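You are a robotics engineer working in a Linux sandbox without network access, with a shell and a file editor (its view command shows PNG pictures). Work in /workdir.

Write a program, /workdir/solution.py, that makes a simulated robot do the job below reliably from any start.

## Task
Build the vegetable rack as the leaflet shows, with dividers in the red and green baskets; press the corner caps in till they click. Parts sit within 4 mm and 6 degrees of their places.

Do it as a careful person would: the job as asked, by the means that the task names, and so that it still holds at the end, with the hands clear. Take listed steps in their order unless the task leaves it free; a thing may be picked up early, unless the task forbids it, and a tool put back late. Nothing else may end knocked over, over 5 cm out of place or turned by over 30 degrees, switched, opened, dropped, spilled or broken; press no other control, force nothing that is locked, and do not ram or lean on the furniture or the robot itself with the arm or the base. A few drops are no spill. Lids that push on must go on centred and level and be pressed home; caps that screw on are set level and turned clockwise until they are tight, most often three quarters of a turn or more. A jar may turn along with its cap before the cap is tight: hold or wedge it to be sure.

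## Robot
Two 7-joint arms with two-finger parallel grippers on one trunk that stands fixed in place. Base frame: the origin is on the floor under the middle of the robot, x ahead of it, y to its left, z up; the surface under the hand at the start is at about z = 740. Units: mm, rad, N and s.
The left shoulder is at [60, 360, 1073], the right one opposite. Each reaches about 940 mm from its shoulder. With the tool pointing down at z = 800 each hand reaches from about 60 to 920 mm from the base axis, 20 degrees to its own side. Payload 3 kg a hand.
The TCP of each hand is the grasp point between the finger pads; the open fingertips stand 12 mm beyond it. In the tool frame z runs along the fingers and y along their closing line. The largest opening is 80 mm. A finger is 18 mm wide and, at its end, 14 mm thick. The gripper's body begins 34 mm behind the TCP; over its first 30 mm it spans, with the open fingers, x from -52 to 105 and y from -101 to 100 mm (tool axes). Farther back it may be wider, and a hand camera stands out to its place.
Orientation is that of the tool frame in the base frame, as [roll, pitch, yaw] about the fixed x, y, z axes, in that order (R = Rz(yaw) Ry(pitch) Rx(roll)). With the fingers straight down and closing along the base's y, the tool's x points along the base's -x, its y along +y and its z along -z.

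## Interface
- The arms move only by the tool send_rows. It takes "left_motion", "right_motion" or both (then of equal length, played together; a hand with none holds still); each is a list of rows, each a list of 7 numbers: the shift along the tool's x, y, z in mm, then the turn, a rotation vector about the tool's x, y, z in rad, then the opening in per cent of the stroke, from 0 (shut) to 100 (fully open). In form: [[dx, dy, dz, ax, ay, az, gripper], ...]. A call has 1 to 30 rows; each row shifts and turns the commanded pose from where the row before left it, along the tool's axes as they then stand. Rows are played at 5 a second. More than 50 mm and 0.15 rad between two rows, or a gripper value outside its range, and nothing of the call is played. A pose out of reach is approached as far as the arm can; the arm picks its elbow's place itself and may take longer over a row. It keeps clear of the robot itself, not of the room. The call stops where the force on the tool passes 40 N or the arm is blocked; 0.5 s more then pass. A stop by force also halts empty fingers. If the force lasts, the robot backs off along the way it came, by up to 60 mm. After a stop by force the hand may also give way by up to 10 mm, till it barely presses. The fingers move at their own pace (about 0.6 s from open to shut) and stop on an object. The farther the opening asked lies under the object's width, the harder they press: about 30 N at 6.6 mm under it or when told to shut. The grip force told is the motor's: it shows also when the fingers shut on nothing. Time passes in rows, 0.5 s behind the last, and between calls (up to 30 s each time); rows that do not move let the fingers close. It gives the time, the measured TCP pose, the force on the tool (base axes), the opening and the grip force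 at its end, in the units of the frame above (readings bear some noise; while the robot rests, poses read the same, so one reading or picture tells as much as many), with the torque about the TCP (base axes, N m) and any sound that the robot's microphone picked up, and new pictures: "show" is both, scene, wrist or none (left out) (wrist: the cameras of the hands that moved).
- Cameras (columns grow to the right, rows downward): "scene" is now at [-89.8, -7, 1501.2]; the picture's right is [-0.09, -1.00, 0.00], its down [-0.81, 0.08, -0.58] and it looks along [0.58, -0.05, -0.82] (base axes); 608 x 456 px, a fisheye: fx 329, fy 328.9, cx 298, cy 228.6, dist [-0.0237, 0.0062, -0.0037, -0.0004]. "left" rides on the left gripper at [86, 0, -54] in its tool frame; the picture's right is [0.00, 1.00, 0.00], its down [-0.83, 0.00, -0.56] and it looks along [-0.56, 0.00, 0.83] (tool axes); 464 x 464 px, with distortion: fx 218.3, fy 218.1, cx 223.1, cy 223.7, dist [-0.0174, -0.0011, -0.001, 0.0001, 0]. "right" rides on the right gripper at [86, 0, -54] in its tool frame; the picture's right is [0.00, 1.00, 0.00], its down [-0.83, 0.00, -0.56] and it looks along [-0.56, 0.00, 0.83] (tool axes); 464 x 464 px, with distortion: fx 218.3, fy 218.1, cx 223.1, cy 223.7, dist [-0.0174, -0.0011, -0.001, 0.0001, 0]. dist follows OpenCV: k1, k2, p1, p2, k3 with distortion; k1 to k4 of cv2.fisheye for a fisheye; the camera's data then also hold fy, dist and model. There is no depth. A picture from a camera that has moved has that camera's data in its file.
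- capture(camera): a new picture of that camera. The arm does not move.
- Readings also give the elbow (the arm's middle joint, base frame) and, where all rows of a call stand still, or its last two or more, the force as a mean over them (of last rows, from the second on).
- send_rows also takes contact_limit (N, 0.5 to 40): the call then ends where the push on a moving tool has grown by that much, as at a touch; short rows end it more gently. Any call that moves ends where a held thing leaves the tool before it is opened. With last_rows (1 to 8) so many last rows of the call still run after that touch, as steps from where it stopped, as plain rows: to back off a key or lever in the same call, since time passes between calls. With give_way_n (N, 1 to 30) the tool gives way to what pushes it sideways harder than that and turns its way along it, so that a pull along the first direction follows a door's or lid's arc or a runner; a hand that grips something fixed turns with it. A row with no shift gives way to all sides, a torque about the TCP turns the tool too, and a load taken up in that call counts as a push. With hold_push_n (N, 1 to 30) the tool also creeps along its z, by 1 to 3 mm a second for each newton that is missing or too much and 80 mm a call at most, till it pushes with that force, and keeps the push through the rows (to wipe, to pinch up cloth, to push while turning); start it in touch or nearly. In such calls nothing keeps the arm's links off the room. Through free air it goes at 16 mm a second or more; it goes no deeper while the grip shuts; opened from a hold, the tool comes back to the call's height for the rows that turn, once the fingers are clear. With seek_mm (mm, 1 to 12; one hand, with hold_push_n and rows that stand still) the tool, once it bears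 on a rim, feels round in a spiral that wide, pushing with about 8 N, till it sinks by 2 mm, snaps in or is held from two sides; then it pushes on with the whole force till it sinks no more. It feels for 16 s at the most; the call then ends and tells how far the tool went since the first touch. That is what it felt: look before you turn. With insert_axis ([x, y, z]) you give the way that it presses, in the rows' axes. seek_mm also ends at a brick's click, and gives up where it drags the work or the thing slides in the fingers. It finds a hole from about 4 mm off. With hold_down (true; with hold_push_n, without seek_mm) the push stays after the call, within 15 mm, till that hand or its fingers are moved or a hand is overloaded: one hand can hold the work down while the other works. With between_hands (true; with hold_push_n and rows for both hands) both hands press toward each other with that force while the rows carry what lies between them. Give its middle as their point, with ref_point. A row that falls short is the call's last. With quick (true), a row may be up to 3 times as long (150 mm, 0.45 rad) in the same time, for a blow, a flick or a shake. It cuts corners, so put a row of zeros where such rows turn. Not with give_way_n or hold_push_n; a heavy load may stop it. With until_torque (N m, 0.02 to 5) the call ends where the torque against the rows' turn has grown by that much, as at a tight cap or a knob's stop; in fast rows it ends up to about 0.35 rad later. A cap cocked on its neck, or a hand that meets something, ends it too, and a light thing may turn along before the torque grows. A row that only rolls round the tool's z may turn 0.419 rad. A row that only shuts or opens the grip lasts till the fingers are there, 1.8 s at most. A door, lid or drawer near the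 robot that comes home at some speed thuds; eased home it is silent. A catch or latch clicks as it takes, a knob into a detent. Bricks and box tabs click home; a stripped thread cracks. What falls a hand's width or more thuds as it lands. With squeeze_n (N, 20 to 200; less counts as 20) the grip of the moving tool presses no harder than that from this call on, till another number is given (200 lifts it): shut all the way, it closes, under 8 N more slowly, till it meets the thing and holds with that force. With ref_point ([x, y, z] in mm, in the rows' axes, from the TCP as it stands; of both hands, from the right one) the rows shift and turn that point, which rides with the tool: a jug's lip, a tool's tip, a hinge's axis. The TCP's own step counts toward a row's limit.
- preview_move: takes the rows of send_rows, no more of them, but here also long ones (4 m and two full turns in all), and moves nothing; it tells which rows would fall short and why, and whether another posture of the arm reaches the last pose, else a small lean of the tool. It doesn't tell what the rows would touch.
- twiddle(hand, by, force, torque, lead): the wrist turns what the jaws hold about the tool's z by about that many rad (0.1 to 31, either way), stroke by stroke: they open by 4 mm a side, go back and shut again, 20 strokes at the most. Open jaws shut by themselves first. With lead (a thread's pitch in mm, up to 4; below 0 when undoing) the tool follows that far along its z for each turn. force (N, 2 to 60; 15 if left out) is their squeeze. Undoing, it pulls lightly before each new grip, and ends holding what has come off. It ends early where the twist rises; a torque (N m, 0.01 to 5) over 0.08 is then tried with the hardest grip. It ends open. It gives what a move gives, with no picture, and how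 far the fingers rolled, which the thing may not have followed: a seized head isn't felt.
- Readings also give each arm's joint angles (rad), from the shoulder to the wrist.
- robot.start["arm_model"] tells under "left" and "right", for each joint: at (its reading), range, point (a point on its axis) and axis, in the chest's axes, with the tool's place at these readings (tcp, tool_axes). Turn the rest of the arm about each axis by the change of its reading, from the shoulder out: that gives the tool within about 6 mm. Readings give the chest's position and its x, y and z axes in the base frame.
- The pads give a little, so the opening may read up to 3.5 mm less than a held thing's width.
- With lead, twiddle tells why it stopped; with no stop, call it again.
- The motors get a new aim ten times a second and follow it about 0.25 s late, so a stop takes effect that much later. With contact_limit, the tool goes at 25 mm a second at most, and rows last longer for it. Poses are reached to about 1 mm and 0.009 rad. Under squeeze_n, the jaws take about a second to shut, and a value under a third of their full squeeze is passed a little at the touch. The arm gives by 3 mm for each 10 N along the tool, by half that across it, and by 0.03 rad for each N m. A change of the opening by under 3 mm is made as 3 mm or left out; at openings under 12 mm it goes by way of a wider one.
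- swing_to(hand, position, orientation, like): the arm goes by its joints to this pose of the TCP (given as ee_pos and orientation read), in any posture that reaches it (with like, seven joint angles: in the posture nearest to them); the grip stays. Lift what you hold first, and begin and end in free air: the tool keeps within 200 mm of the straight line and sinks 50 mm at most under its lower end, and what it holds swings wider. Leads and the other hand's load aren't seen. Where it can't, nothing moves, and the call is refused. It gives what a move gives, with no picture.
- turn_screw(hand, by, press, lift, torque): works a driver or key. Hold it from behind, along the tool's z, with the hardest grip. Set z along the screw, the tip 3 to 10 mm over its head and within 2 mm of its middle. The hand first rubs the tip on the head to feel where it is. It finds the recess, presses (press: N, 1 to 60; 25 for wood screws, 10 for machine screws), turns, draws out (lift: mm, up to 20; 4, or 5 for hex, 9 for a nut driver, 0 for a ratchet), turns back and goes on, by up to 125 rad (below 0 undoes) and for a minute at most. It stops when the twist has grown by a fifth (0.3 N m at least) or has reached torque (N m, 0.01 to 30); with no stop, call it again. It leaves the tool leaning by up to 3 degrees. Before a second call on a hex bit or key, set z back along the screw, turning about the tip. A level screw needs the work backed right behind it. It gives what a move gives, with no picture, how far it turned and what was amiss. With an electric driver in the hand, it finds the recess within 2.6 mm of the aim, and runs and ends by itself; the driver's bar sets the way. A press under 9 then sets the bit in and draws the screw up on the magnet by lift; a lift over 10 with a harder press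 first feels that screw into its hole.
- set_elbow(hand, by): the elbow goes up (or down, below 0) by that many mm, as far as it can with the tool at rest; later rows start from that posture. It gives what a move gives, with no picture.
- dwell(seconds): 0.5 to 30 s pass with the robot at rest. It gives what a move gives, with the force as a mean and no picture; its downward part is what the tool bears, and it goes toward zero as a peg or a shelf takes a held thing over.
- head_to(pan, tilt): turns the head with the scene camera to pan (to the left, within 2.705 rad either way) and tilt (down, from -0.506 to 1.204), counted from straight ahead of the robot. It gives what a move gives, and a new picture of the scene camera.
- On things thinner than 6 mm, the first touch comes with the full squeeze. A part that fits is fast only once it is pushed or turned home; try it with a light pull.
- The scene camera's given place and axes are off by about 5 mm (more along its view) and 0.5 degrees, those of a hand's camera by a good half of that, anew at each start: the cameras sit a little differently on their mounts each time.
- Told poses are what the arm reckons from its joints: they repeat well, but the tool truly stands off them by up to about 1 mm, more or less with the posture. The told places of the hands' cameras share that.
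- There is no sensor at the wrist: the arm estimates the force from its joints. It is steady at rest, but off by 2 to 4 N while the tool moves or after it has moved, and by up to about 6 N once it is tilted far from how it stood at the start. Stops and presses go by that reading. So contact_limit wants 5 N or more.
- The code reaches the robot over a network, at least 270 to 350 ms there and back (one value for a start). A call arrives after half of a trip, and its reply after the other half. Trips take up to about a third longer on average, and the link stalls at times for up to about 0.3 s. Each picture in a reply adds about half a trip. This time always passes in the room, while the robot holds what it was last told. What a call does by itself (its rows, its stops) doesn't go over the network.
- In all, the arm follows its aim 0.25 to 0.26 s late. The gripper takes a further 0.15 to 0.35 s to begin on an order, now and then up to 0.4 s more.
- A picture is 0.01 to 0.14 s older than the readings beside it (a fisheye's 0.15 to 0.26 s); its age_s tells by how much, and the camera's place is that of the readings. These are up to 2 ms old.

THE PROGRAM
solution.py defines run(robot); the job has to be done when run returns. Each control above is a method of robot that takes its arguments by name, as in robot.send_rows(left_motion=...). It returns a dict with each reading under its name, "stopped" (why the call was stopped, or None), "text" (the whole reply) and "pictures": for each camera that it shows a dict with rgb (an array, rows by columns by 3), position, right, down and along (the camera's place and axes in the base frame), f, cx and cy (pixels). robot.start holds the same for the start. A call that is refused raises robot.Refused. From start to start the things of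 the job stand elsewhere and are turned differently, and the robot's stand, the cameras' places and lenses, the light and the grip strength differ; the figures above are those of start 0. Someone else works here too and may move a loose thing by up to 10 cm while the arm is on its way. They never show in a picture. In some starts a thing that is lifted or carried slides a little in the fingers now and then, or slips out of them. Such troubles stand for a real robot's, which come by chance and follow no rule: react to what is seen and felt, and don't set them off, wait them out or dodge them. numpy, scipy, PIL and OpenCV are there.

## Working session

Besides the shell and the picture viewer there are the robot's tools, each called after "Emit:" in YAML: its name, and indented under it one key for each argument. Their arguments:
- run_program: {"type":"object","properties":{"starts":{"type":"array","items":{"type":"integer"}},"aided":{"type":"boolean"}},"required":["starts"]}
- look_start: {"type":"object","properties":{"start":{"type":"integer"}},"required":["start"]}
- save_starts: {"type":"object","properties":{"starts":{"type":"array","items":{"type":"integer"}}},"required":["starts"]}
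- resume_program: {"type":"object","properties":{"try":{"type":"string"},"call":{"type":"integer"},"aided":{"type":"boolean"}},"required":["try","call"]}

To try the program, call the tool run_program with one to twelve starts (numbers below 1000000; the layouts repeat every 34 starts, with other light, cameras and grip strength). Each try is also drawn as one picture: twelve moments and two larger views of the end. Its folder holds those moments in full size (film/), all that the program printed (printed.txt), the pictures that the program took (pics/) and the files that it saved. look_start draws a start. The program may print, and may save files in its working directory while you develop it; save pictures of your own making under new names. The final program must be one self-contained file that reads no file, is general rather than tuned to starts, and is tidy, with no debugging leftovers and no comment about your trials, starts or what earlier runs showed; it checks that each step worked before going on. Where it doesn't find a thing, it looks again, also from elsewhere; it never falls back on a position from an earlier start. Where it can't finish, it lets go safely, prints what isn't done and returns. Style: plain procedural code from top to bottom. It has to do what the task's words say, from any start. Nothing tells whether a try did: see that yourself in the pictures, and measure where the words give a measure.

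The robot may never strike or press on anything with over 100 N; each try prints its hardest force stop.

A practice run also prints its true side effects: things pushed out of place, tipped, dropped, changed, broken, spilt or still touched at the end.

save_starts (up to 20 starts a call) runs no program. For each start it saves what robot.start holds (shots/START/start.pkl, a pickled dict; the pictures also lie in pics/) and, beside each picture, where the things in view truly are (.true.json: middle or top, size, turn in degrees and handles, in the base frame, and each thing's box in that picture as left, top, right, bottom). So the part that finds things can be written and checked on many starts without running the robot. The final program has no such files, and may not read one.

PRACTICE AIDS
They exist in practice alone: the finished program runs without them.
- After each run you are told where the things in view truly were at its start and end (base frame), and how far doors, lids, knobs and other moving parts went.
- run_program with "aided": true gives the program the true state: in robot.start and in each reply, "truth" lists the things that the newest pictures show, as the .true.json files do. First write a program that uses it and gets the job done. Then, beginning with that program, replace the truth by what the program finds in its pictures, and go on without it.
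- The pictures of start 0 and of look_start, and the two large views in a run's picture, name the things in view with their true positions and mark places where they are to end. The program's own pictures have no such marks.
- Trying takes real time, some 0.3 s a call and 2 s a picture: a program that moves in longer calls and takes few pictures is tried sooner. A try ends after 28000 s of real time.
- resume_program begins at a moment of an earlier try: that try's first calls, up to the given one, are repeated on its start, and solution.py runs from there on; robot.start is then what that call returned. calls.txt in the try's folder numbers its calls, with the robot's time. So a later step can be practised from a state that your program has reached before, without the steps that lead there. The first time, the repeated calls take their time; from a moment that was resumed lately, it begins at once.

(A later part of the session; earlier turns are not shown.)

View /workdir/v/m0.png

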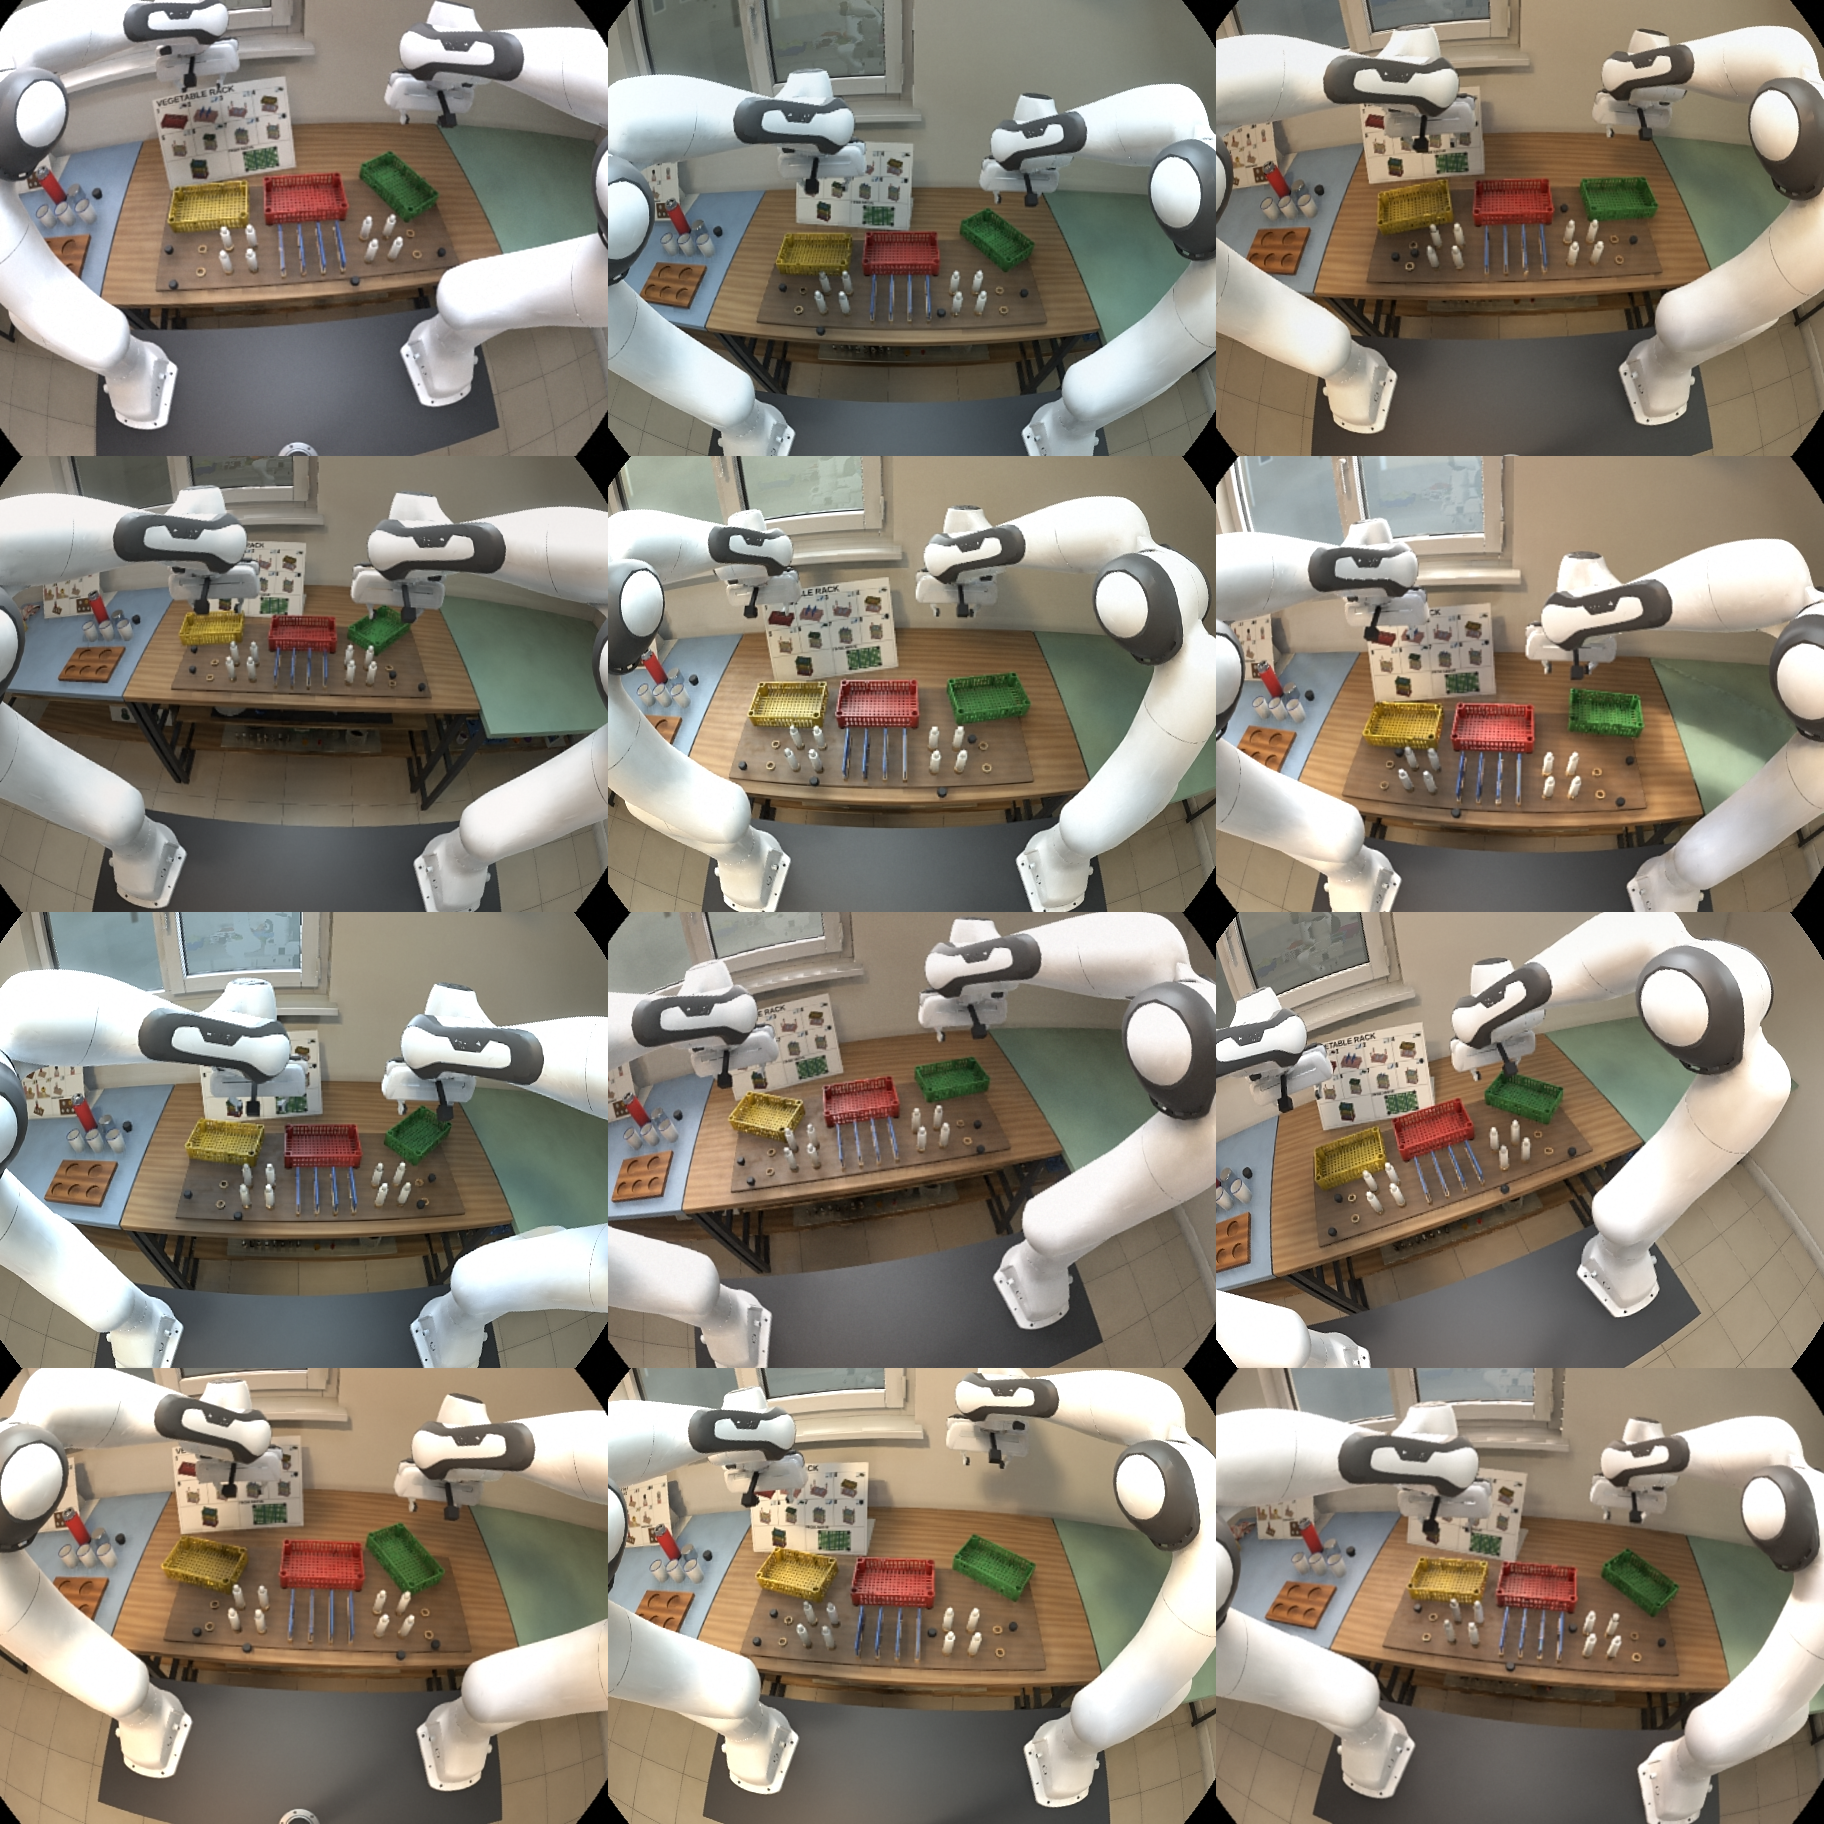

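View /workdir/v/leaf.png

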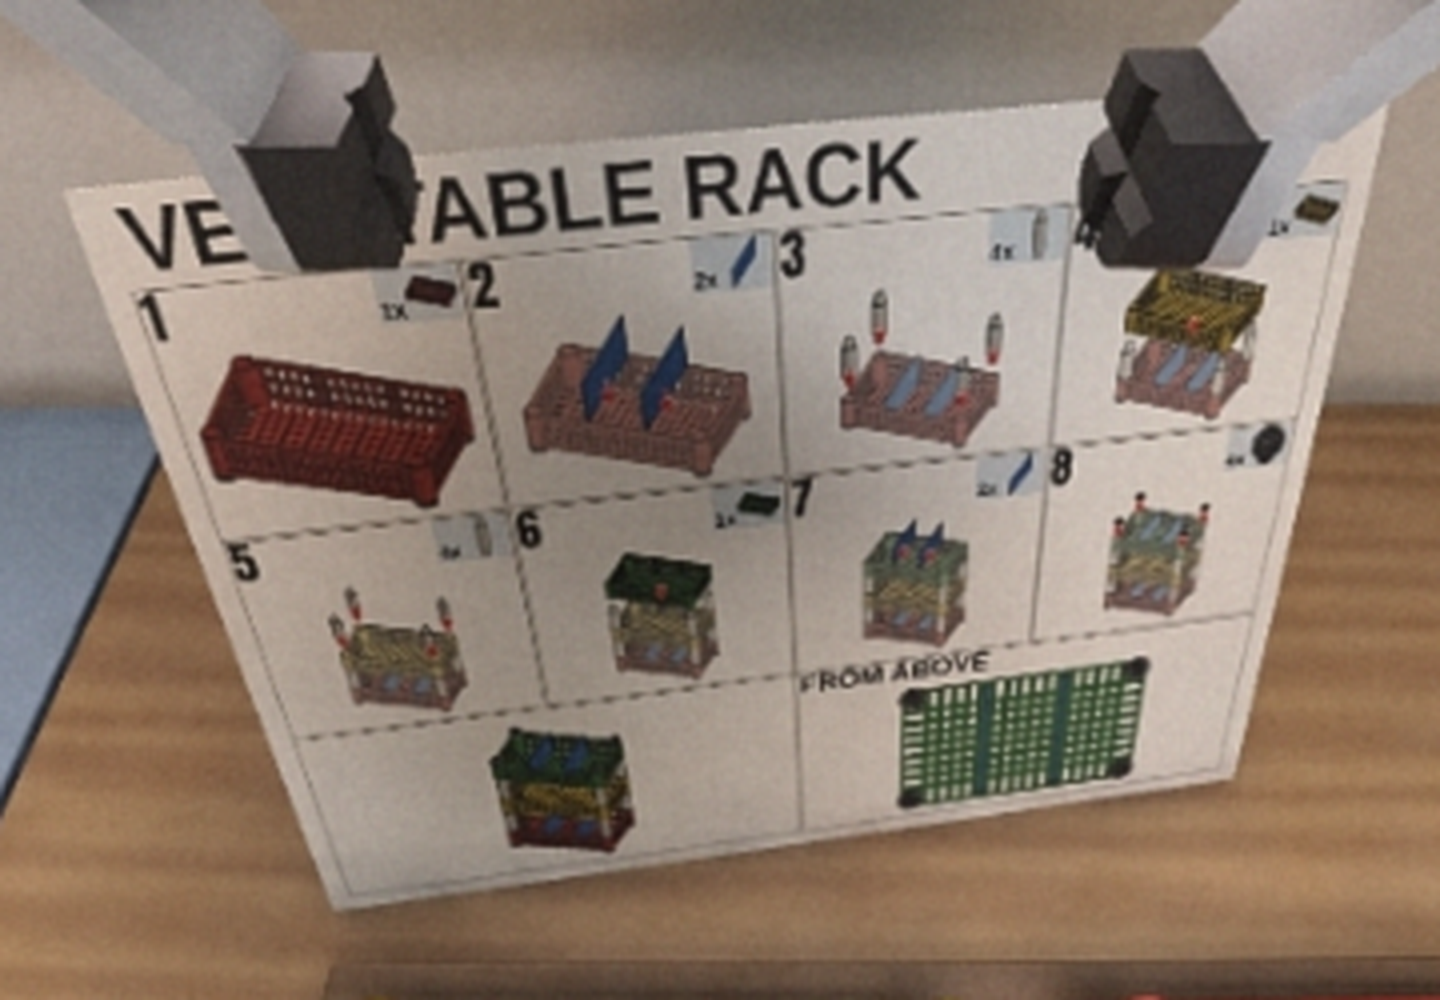

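```bash
cd /workdir; python3 -c "
import json,pickle,collections
for i in range(34):
    T={}
    for c in ['scene','left','right']:
        for t in json.load(open(f'shots/{i}/pics/000_{c}.true.json'))['things']:
            T[(t['name'],tuple(t['centre']))]=t
    s=pickle.load(open(f'shots/{i}/start.pkl','rb'))
    print(i,'L',s['left_ee_pos'],'R',s['right_ee_pos'],'head',s['head pan, tilt'],'chest',s['chest position'], 'cam',s['pictures']['scene']['position'])
    by=collections.defaultdict(list)
    for (n,c),t in T.items(): by[n].append((*[int(x) for x in c],int(t['yaw'])) + ((t['tilt'],) if t['tilt'] else ()))
    for n in sorted(by):
        if n in('rack post','basket divider'): print('    ',n,len(by[n]),by[n][0],by[n][-1])
        else: print('    ',n,by[n])
"
```

```text
0 L [641.7, 169.2, 1104.8] R [471.5, -341.6, 1092.3] head [-0.094, 0.953] chest [-0.1, -0.1, 1073.2] cam [ -89.8   -7.  1501.2]
     basket divider 4 (350, -5, 780, -90) (350, -155, 780, -90)
     corner cap [(384, 305, 765, 124), (276, 280, 765, -112)]
     green rack basket [(558, -379, 777, -152)]
     rack post 8 (385, 70, 800, -90) (315, -295, 800, -90)
     yellow rack basket [(520, 195, 777, -90)]
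1 L [547.4, 195.4, 1085.6] R [575.7, -277.1, 1030.2] head [0.0, 0.742] chest [-0.1, 0.0, 1072.9] cam [ -78.1   -0.  1518.3]
     basket divider 4 (450, 95, 780, -90) (450, -55, 780, -90)
     corner cap [(352, 235, 753, 114), (485, 374, 765, 70)]
     green rack basket [(691, -297, 777, -145)]
     rack post 8 (485, 170, 800, -90) (415, -195, 800, -90)
     yellow rack basket [(620, 295, 777, -90)]
2 L [508.7, 153.3, 1060.2] R [568.6, -324.6, 1040.8] head [-0.028, 0.911] chest [-0.1, 0.2, 1073.1] cam [ -87.    -2.2 1504.3]
     basket divider 4 (400, 45, 780, -90) (400, -105, 780, -90)
     corner cap [(391, 304, 765, -131), (403, 248, 765, 132)]
     green rack basket [(583, -366, 777, 93)]
     rack post 8 (435, 120, 800, -90) (365, -245, 800, -90)
     yellow rack basket [(569, 272, 777, -78)]
3 L [521.0, 207.1, 1091.8] R [516.0, -189.0, 1091.2] head [0.049, 0.834] chest [0.0, -0.1, 1072.9] cam [ -82.7    3.9 1510.5]
     basket divider 4 (650, 95, 780, -90) (650, -55, 780, -90)
     corner cap [(739, 398, 765, 149), (640, 375, 765, 36)]
     green rack basket [(874, -264, 777, 136)]
     rack post 8 (685, 170, 800, -90) (615, -195, 800, -90)
     yellow rack basket [(855, 355, 777, -85)]
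4 L [601.4, 353.2, 1056.8] R [617.1, -136.0, 1033.8] head [-0.002, 0.82] chest [0.0, 0.0, 1073.0] cam [-8.2000e+01 -1.0000e-01  1.5116e+03]
     basket divider 4 (350, 145, 780, -90) (350, -5, 780, -90)
     corner cap [(271, 224, 765, -70), (303, 441, 765, -17)]
     green rack basket [(546, -257, 777, 98)]
     rack post 8 (385, 220, 800, -90) (315, -145, 800, -90)
     yellow rack basket [(520, 345, 777, -90)]
5 L [529.5, 307.2, 1101.1] R [504.5, -114.7, 1025.6] head [0.023, 0.744] chest [0.1, 0.1, 1073.0] cam [ -78.3    2.  1518.2]
     basket divider 4 (350, 145, 780, -90) (350, -5, 780, -90)
     corner cap [(422, 339, 765, -16), (254, 150, 753, -124)]
     green rack basket [(591, -272, 777, 83)]
     rack post 8 (385, 220, 800, -90) (315, -145, 800, -90)
     yellow rack basket [(520, 345, 777, -90)]
6 L [478.5, 79.1, 1057.7] R [441.5, -276.8, 1080.5] head [-0.002, 0.792] chest [-0.0, 0.1, 1073.1] cam [-8.0500e+01 -2.0000e-01  1.5139e+03]
     basket divider 4 (450, -5, 780, -90) (450, -155, 780, -90)
     corner cap [(372, 154, 765, -1), (439, 309, 765, 63)]
     green rack basket [(680, -418, 777, -50)]
     rack post 8 (485, 70, 800, -90) (415, -295, 800, -90)
     yellow rack basket [(645, 225, 777, -99)]
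7 L [512.5, 236.7, 1067.8] R [531.3, -278.4, 1087.5] head [-0.195, 0.887] chest [0.2, -0.0, 1073.1] cam [ -86.9  -15.3 1506.3]
     basket divider 4 (500, 45, 780, -90) (500, -105, 780, -90)
     corner cap [(512, 355, 765, -176), (435, 315, 765, 164)]
     green rack basket [(727, -350, 777, 96)]
     rack post 8 (535, 120, 800, -90) (465, -245, 800, -90)
     yellow rack basket [(679, 283, 777, -116)]
8 L [552.5, 213.2, 1080.7] R [524.0, -256.8, 1010.0] head [-0.415, 0.853] chest [0.0, 0.1, 1072.8] cam [ -90.5  -32.4 1509. ]
     basket divider 4 (450, -5, 780, -90) (450, -155, 780, -90)
     corner cap [(391, 282, 765, -149), (493, 250, 765, 108)]
     green rack basket [(643, -399, 777, -140)]
     rack post 8 (485, 70, 800, -90) (415, -295, 800, -90)
     yellow rack basket [(620, 195, 777, -90)]
9 L [549.1, 174.3, 1020.7] R [491.6, -275.1, 1039.9] head [0.054, 0.965] chest [-0.1, -0.0, 1073.0] cam [ -90.4    4.  1500.3]
     basket divider 4 (350, 45, 780, -90) (350, -105, 780, -90)
     corner cap [(261, 152, 753, 129), (292, 288, 765, 37)]
     green rack basket [(568, -280, 777, 28)]
     rack post 8 (385, 120, 800, -90) (315, -245, 800, -90)
     yellow rack basket [(518, 315, 777, -105)]
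10 L [516.3, 355.1, 1079.8] R [655.5, -155.8, 1106.5] head [0.047, 0.913] chest [-0.1, -0.0, 1073.2] cam [ -87.1    3.6 1504.2]
     basket divider 4 (350, 145, 780, -90) (350, -5, 780, -90)
     corner cap [(303, 433, 765, 85), (399, 408, 765, -78)]
     green rack basket [(606, -233, 777, 57)]
     rack post 8 (385, 220, 800, -90) (315, -145, 800, -90)
     yellow rack basket [(548, 374, 777, 77)]
11 L [466.4, 224.1, 1070.4] R [645.9, -202.0, 1010.9] head [0.119, 0.862] chest [0.2, -0.1, 1072.9] cam [ -84.7    9.4 1508.3]
     basket divider 4 (400, 95, 780, -90) (400, -55, 780, -90)
     corner cap [(454, 362, 765, -23), (306, 67, 753, 37)]
     green rack basket [(640, -308, 777, -134)]
     rack post 8 (435, 170, 800, -90) (365, -195, 800, -90)
     yellow rack basket [(570, 295, 777, -90)]
12 L [633.9, 280.7, 1012.6] R [560.5, -330.2, 1004.9] head [-0.243, 0.937] chest [0.2, 0.1, 1073.1] cam [ -90.6  -18.2 1502.5]
     basket divider 4 (500, 45, 780, -90) (500, -105, 780, -90)
     corner cap [(405, 318, 753, 61), (575, 82, 765, 179)]
     green rack basket [(666, -391, 777, -102)]
     rack post 8 (535, 120, 800, -90) (465, -245, 800, -90)
     yellow rack basket [(670, 245, 777, -90)]
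13 L [525.0, 332.9, 1016.2] R [526.2, -155.6, 1073.4] head [0.045, 0.881] chest [0.1, -0.1, 1073.1] cam [ -85.2    3.6 1506.7]
     basket divider 4 (450, 145, 780, -90) (450, -5, 780, -90)
     corner cap [(355, 376, 753, 130), (449, 425, 765, -140)]
     green rack basket [(698, -223, 777, 72)]
     rack post 8 (485, 220, 800, -90) (415, -145, 800, -90)
     yellow rack basket [(620, 345, 777, -90)]
14 L [577.3, 327.6, 1033.6] R [493.9, -197.6, 1096.1] head [0.4, 1.11] chest [-0.1, 0.0, 1073.1] cam [-105.1   24.9 1490.3]
     basket divider 4 (400, 95, 780, -90) (400, -55, 780, -90)
     corner cap [(340, 275, 765, 174), (305, 322, 753, -131)]
     green rack basket [(607, -312, 777, 58)]
     rack post 8 (435, 170, 800, -90) (365, -195, 800, -90)
     yellow rack basket [(595, 357, 777, -83)]
15 L [502.8, 227.7, 1107.7] R [536.5, -264.0, 1060.2] head [-0.07, 0.873] chest [-0.1, 0.0, 1073.0] cam [ -84.9   -5.6 1507.4]
     basket divider 4 (500, 45, 780, -90) (500, -105, 780, -90)
     corner cap [(422, 155, 765, 116), (770, 121, 753, 68)]
     green rack basket [(718, -282, 777, -164)]
     rack post 8 (535, 120, 800, -90) (465, -245, 800, -90)
     yellow rack basket [(670, 245, 777, -90)]
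16 L [571.2, 362.8, 1030.6] R [647.0, -184.3, 1054.8] head [0.014, 0.824] chest [-0.1, -0.0, 1073.0] cam [-8.2100e+01  1.2000e+00  1.5114e+03]
     basket divider 4 (350, 95, 780, -90) (350, -55, 780, -90)
     corner cap [(397, 354, 765, 135), (256, 321, 753, 21)]
     green rack basket [(526, -306, 777, 88)]
     rack post 8 (385, 170, 800, -90) (315, -195, 800, -90)
     yellow rack basket [(520, 295, 777, -90)]
17 L [612.6, 148.7, 1074.0] R [581.7, -305.4, 1040.3] head [0.045, 0.967] chest [0.1, -0.1, 1073.0] cam [ -90.4    3.3 1500.1]
     basket divider 4 (350, 45, 780, -90) (350, -105, 780, -90)
     corner cap [(398, 286, 765, -104), (253, 140, 753, 131)]
     green rack basket [(540, -391, 777, 100)]
     rack post 8 (385, 120, 800, -90) (315, -245, 800, -90)
     yellow rack basket [(520, 245, 777, -90)]
18 L [495.1, 167.3, 1027.0] R [518.9, -212.9, 1077.0] head [0.284, 0.752] chest [-0.2, -0.2, 1072.9] cam [ -82.    23.9 1517.4]
     basket divider 4 (350, 45, 780, -90) (350, -105, 780, -90)
     corner cap [(566, 152, 765, 118), (316, 295, 765, -96)]
     green rack basket [(563, -372, 777, -135)]
     rack post 8 (385, 120, 800, -90) (315, -245, 800, -90)
     yellow rack basket [(566, 322, 777, -93)]
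19 L [557.7, 214.0, 1069.6] R [569.4, -309.9, 1078.2] head [-0.29, 0.888] chest [0.1, 0.1, 1073.1] cam [ -88.9  -22.5 1506.1]
     basket divider 4 (400, 45, 780, -90) (400, -105, 780, -90)
     corner cap [(353, 282, 765, 141), (465, 322, 765, 122)]
     green rack basket [(562, -284, 777, 83)]
     rack post 8 (435, 120, 800, -90) (365, -245, 800, -90)
     yellow rack basket [(570, 245, 777, -90)]
20 L [552.9, 245.0, 1088.0] R [635.7, -253.8, 1013.4] head [0.161, 0.97] chest [0.1, -0.1, 1073.0] cam [ -91.5   11.7 1500. ]
     basket divider 4 (400, 95, 780, -90) (400, -55, 780, -90)
     corner cap [(334, 285, 765, 159), (305, 338, 751, -54, 62)]
     green rack basket [(611, -319, 777, 48)]
     rack post 8 (435, 170, 800, -90) (365, -195, 800, -90)
     yellow rack basket [(554, 350, 777, 98)]
21 L [666.1, 211.2, 1075.6] R [439.8, -271.7, 1106.3] head [-0.185, 0.946] chest [0.1, 0.1, 1073.1] cam [ -90.3  -13.8 1501.8]
     basket divider 4 (450, -5, 780, -90) (450, -155, 780, -90)
     corner cap [(453, 251, 765, 14), (357, 194, 753, 116)]
     green rack basket [(642, -444, 777, 4)]
     rack post 8 (485, 70, 800, -90) (415, -295, 800, -90)
     yellow rack basket [(638, 276, 777, 81)]
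22 L [639.6, 228.4, 1069.3] R [490.7, -294.5, 1017.8] head [-0.185, 0.908] chest [-0.0, 0.1, 1072.9] cam [ -88.   -14.2 1504.7]
     basket divider 4 (350, -5, 780, -90) (350, -155, 780, -90)
     corner cap [(353, 175, 765, -4), (255, -112, 753, 158)]
     green rack basket [(544, -428, 777, 67)]
     rack post 8 (385, 70, 800, -90) (315, -295, 800, -90)
     yellow rack basket [(508, 291, 777, -6)]
23 L [525.6, 153.0, 1105.7] R [536.2, -272.6, 1067.1] head [-0.101, 0.911] chest [0.1, 0.1, 1073.2] cam [ -87.    -7.8 1504. ]
     basket divider 4 (400, 45, 780, -90) (400, -105, 780, -90)
     corner cap [(469, 310, 765, 44), (350, 296, 765, -147)]
     green rack basket [(632, -257, 777, 174)]
     rack post 8 (435, 120, 800, -90) (365, -245, 800, -90)
     yellow rack basket [(570, 245, 777, -90)]
24 L [568.8, 280.9, 1054.4] R [500.8, -187.7, 1065.0] head [-0.031, 0.922] chest [-0.1, -0.1, 1073.1] cam [ -87.6   -2.5 1503.6]
     basket divider 4 (450, 145, 780, -90) (450, -5, 780, -90)
     corner cap [(452, 394, 765, -90), (390, 380, 765, 2)]
     green rack basket [(688, -265, 777, 179)]
     rack post 8 (485, 220, 800, -90) (415, -145, 800, -90)
     yellow rack basket [(620, 345, 777, -90)]
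25 L [650.4, 181.7, 1009.5] R [525.6, -216.5, 1114.4] head [0.117, 0.935] chest [0.0, 0.0, 1073.0] cam [ -88.9    8.8 1502.6]
     basket divider 4 (400, 45, 780, -90) (400, -105, 780, -90)
     corner cap [(367, 348, 765, -170), (304, 207, 751, -92, 62)]
     green rack basket [(577, -336, 777, 101)]
     rack post 8 (435, 120, 800, -90) (365, -245, 800, -90)
     yellow rack basket [(570, 245, 777, -90)]
26 L [408.1, 42.1, 1097.0] R [433.4, -298.9, 1090.3] head [-0.126, 0.916] chest [-0.1, 0.2, 1072.9] cam [ -87.8   -9.6 1504. ]
     basket divider 4 (350, -5, 780, -90) (350, -155, 780, -90)
     corner cap [(250, 185, 753, 58), (281, 29, 765, -88)]
     green rack basket [(556, -357, 777, 146)]
     rack post 8 (385, 70, 800, -90) (315, -295, 800, -90)
     yellow rack basket [(514, 208, 777, -100)]
27 L [606.8, 240.0, 1107.0] R [546.3, -176.4, 1047.5] head [0.028, 0.646] chest [0.1, 0.2, 1073.0] cam [ -74.3    2.5 1526.6]
     basket divider 4 (550, 95, 780, -90) (550, -55, 780, -90)
     corner cap [(538, 304, 765, -124), (530, 128, 765, -103)]
     green rack basket [(739, -234, 777, -99)]
     rack post 8 (585, 170, 800, -90) (515, -195, 800, -90)
     yellow rack basket [(727, 338, 777, -107)]
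28 L [564.3, 135.5, 1065.5] R [544.1, -291.5, 1081.1] head [-0.131, 0.672] chest [-0.0, 0.1, 1073.0] cam [ -75.9  -11.6 1524.4]
     basket divider 4 (350, -5, 780, -90) (350, -155, 780, -90)
     corner cap [(253, 272, 753, 121), (335, 251, 765, -23)]
     green rack basket [(561, -428, 777, 12)]
     rack post 8 (385, 70, 800, -90) (315, -295, 800, -90)
     yellow rack basket [(520, 195, 777, -90)]
29 L [613.9, 157.2, 1014.6] R [506.6, -384.4, 1076.5] head [-0.169, 0.618] chest [0.1, 0.1, 1073.0] cam [ -74.6  -15.3 1529.1]
     basket divider 4 (450, -5, 780, -90) (450, -155, 780, -90)
     corner cap [(466, 28, 765, 37), (475, 193, 765, -151)]
     green rack basket [(672, -338, 777, 30)]
     rack post 8 (485, 70, 800, -90) (415, -295, 800, -90)
     yellow rack basket [(620, 195, 777, -90)]
30 L [469.9, 212.4, 1067.7] R [569.7, -303.7, 1049.0] head [-0.051, 0.92] chest [-0.0, 0.1, 1073.1] cam [ -87.5   -3.9 1503.8]
     basket divider 4 (400, 45, 780, -90) (400, -105, 780, -90)
     corner cap [(330, 251, 765, 15), (430, 348, 765, -91)]
     green rack basket [(671, -309, 776, -28, 5)]
     rack post 8 (435, 120, 800, -90) (365, -245, 800, -90)
     yellow rack basket [(570, 245, 777, -90)]
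31 L [551.0, 402.8, 1111.7] R [482.0, -55.3, 1020.5] head [-0.147, 0.775] chest [-0.1, -0.1, 1073.0] cam [ -80.6  -12.4 1515.4]
     basket divider 4 (350, 145, 780, -90) (350, -5, 780, -90)
     corner cap [(619, 244, 753, -96), (250, 135, 753, -9)]
     green rack basket [(538, -224, 777, 77)]
     rack post 8 (385, 220, 800, -90) (315, -145, 800, -90)
     yellow rack basket [(486, 432, 777, -18)]
32 L [544.6, 377.0, 1085.6] R [654.0, -147.9, 1072.1] head [0.152, 0.942] chest [0.0, -0.0, 1073.1] cam [ -89.7   11.5 1501.9]
     basket divider 4 (400, 145, 780, -90) (400, -5, 780, -90)
     corner cap [(395, 415, 765, 105), (447, 391, 765, -14)]
     green rack basket [(632, -219, 777, 153)]
     rack post 8 (435, 220, 800, -90) (365, -145, 800, -90)
     yellow rack basket [(570, 345, 777, -90)]
33 L [441.0, 320.1, 1113.1] R [533.3, -155.6, 1045.8] head [0.213, 0.808] chest [0.1, -0.0, 1072.9] cam [ -83.2   17.4 1512.6]
     basket divider 4 (350, 145, 780, -90) (350, -5, 780, -90)
     corner cap [(253, 365, 753, 97), (303, 398, 765, 83)]
     green rack basket [(504, -227, 777, 87)]
     rack post 8 (385, 220, 800, -90) (315, -145, 800, -90)
     yellow rack basket [(564, 408, 777, 91)]
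```

Emit:
look_start:
  start: 8

```text
time: 0.0
left_ee_pos: [552.5, 213.2, 1080.7]
left_orientation: [3.141, 0.0, -3.14]
left_ft_force: [0.0, 0.0, 0.0]
left_ft_torque: [0.0, 0.0, 0.0]
left_gripper_width: 79.9
left_finger_force: 0.0
left_joint angles: [0.204, -0.106, 0.084, 2.168, 0.01, 1.08, 0.283]
left_elbow: [105.8, 343.0, 1396.0]
right_ee_pos: [524.0, -256.8, 1010.0]
right_orientation: [-3.141, 0.0, -3.14]
right_ft_force: [0.0, 0.0, 0.0]
right_ft_torque: [0.0, 0.0, 0.0]
right_gripper_width: 79.9
right_finger_force: 0.1
right_joint angles: [0.122, -0.138, 0.094, 2.398, 0.017, 0.883, 0.204]
right_elbow: [97.2, -348.1, 1397.0]
chest position: [0.0, 0.1, 1072.8]
chest axes: [[1.0, 0.0004, 0.0], [-0.0004, 1.0, 0.0], [0.0, 0.0, 1.0]]
head pan, tilt: [-0.415, 0.853]
pictures: runs/003_start8/pics/000_scene.png, runs/003_start8/pics/000_right.png, runs/003_start8/pics/000_left.png
```

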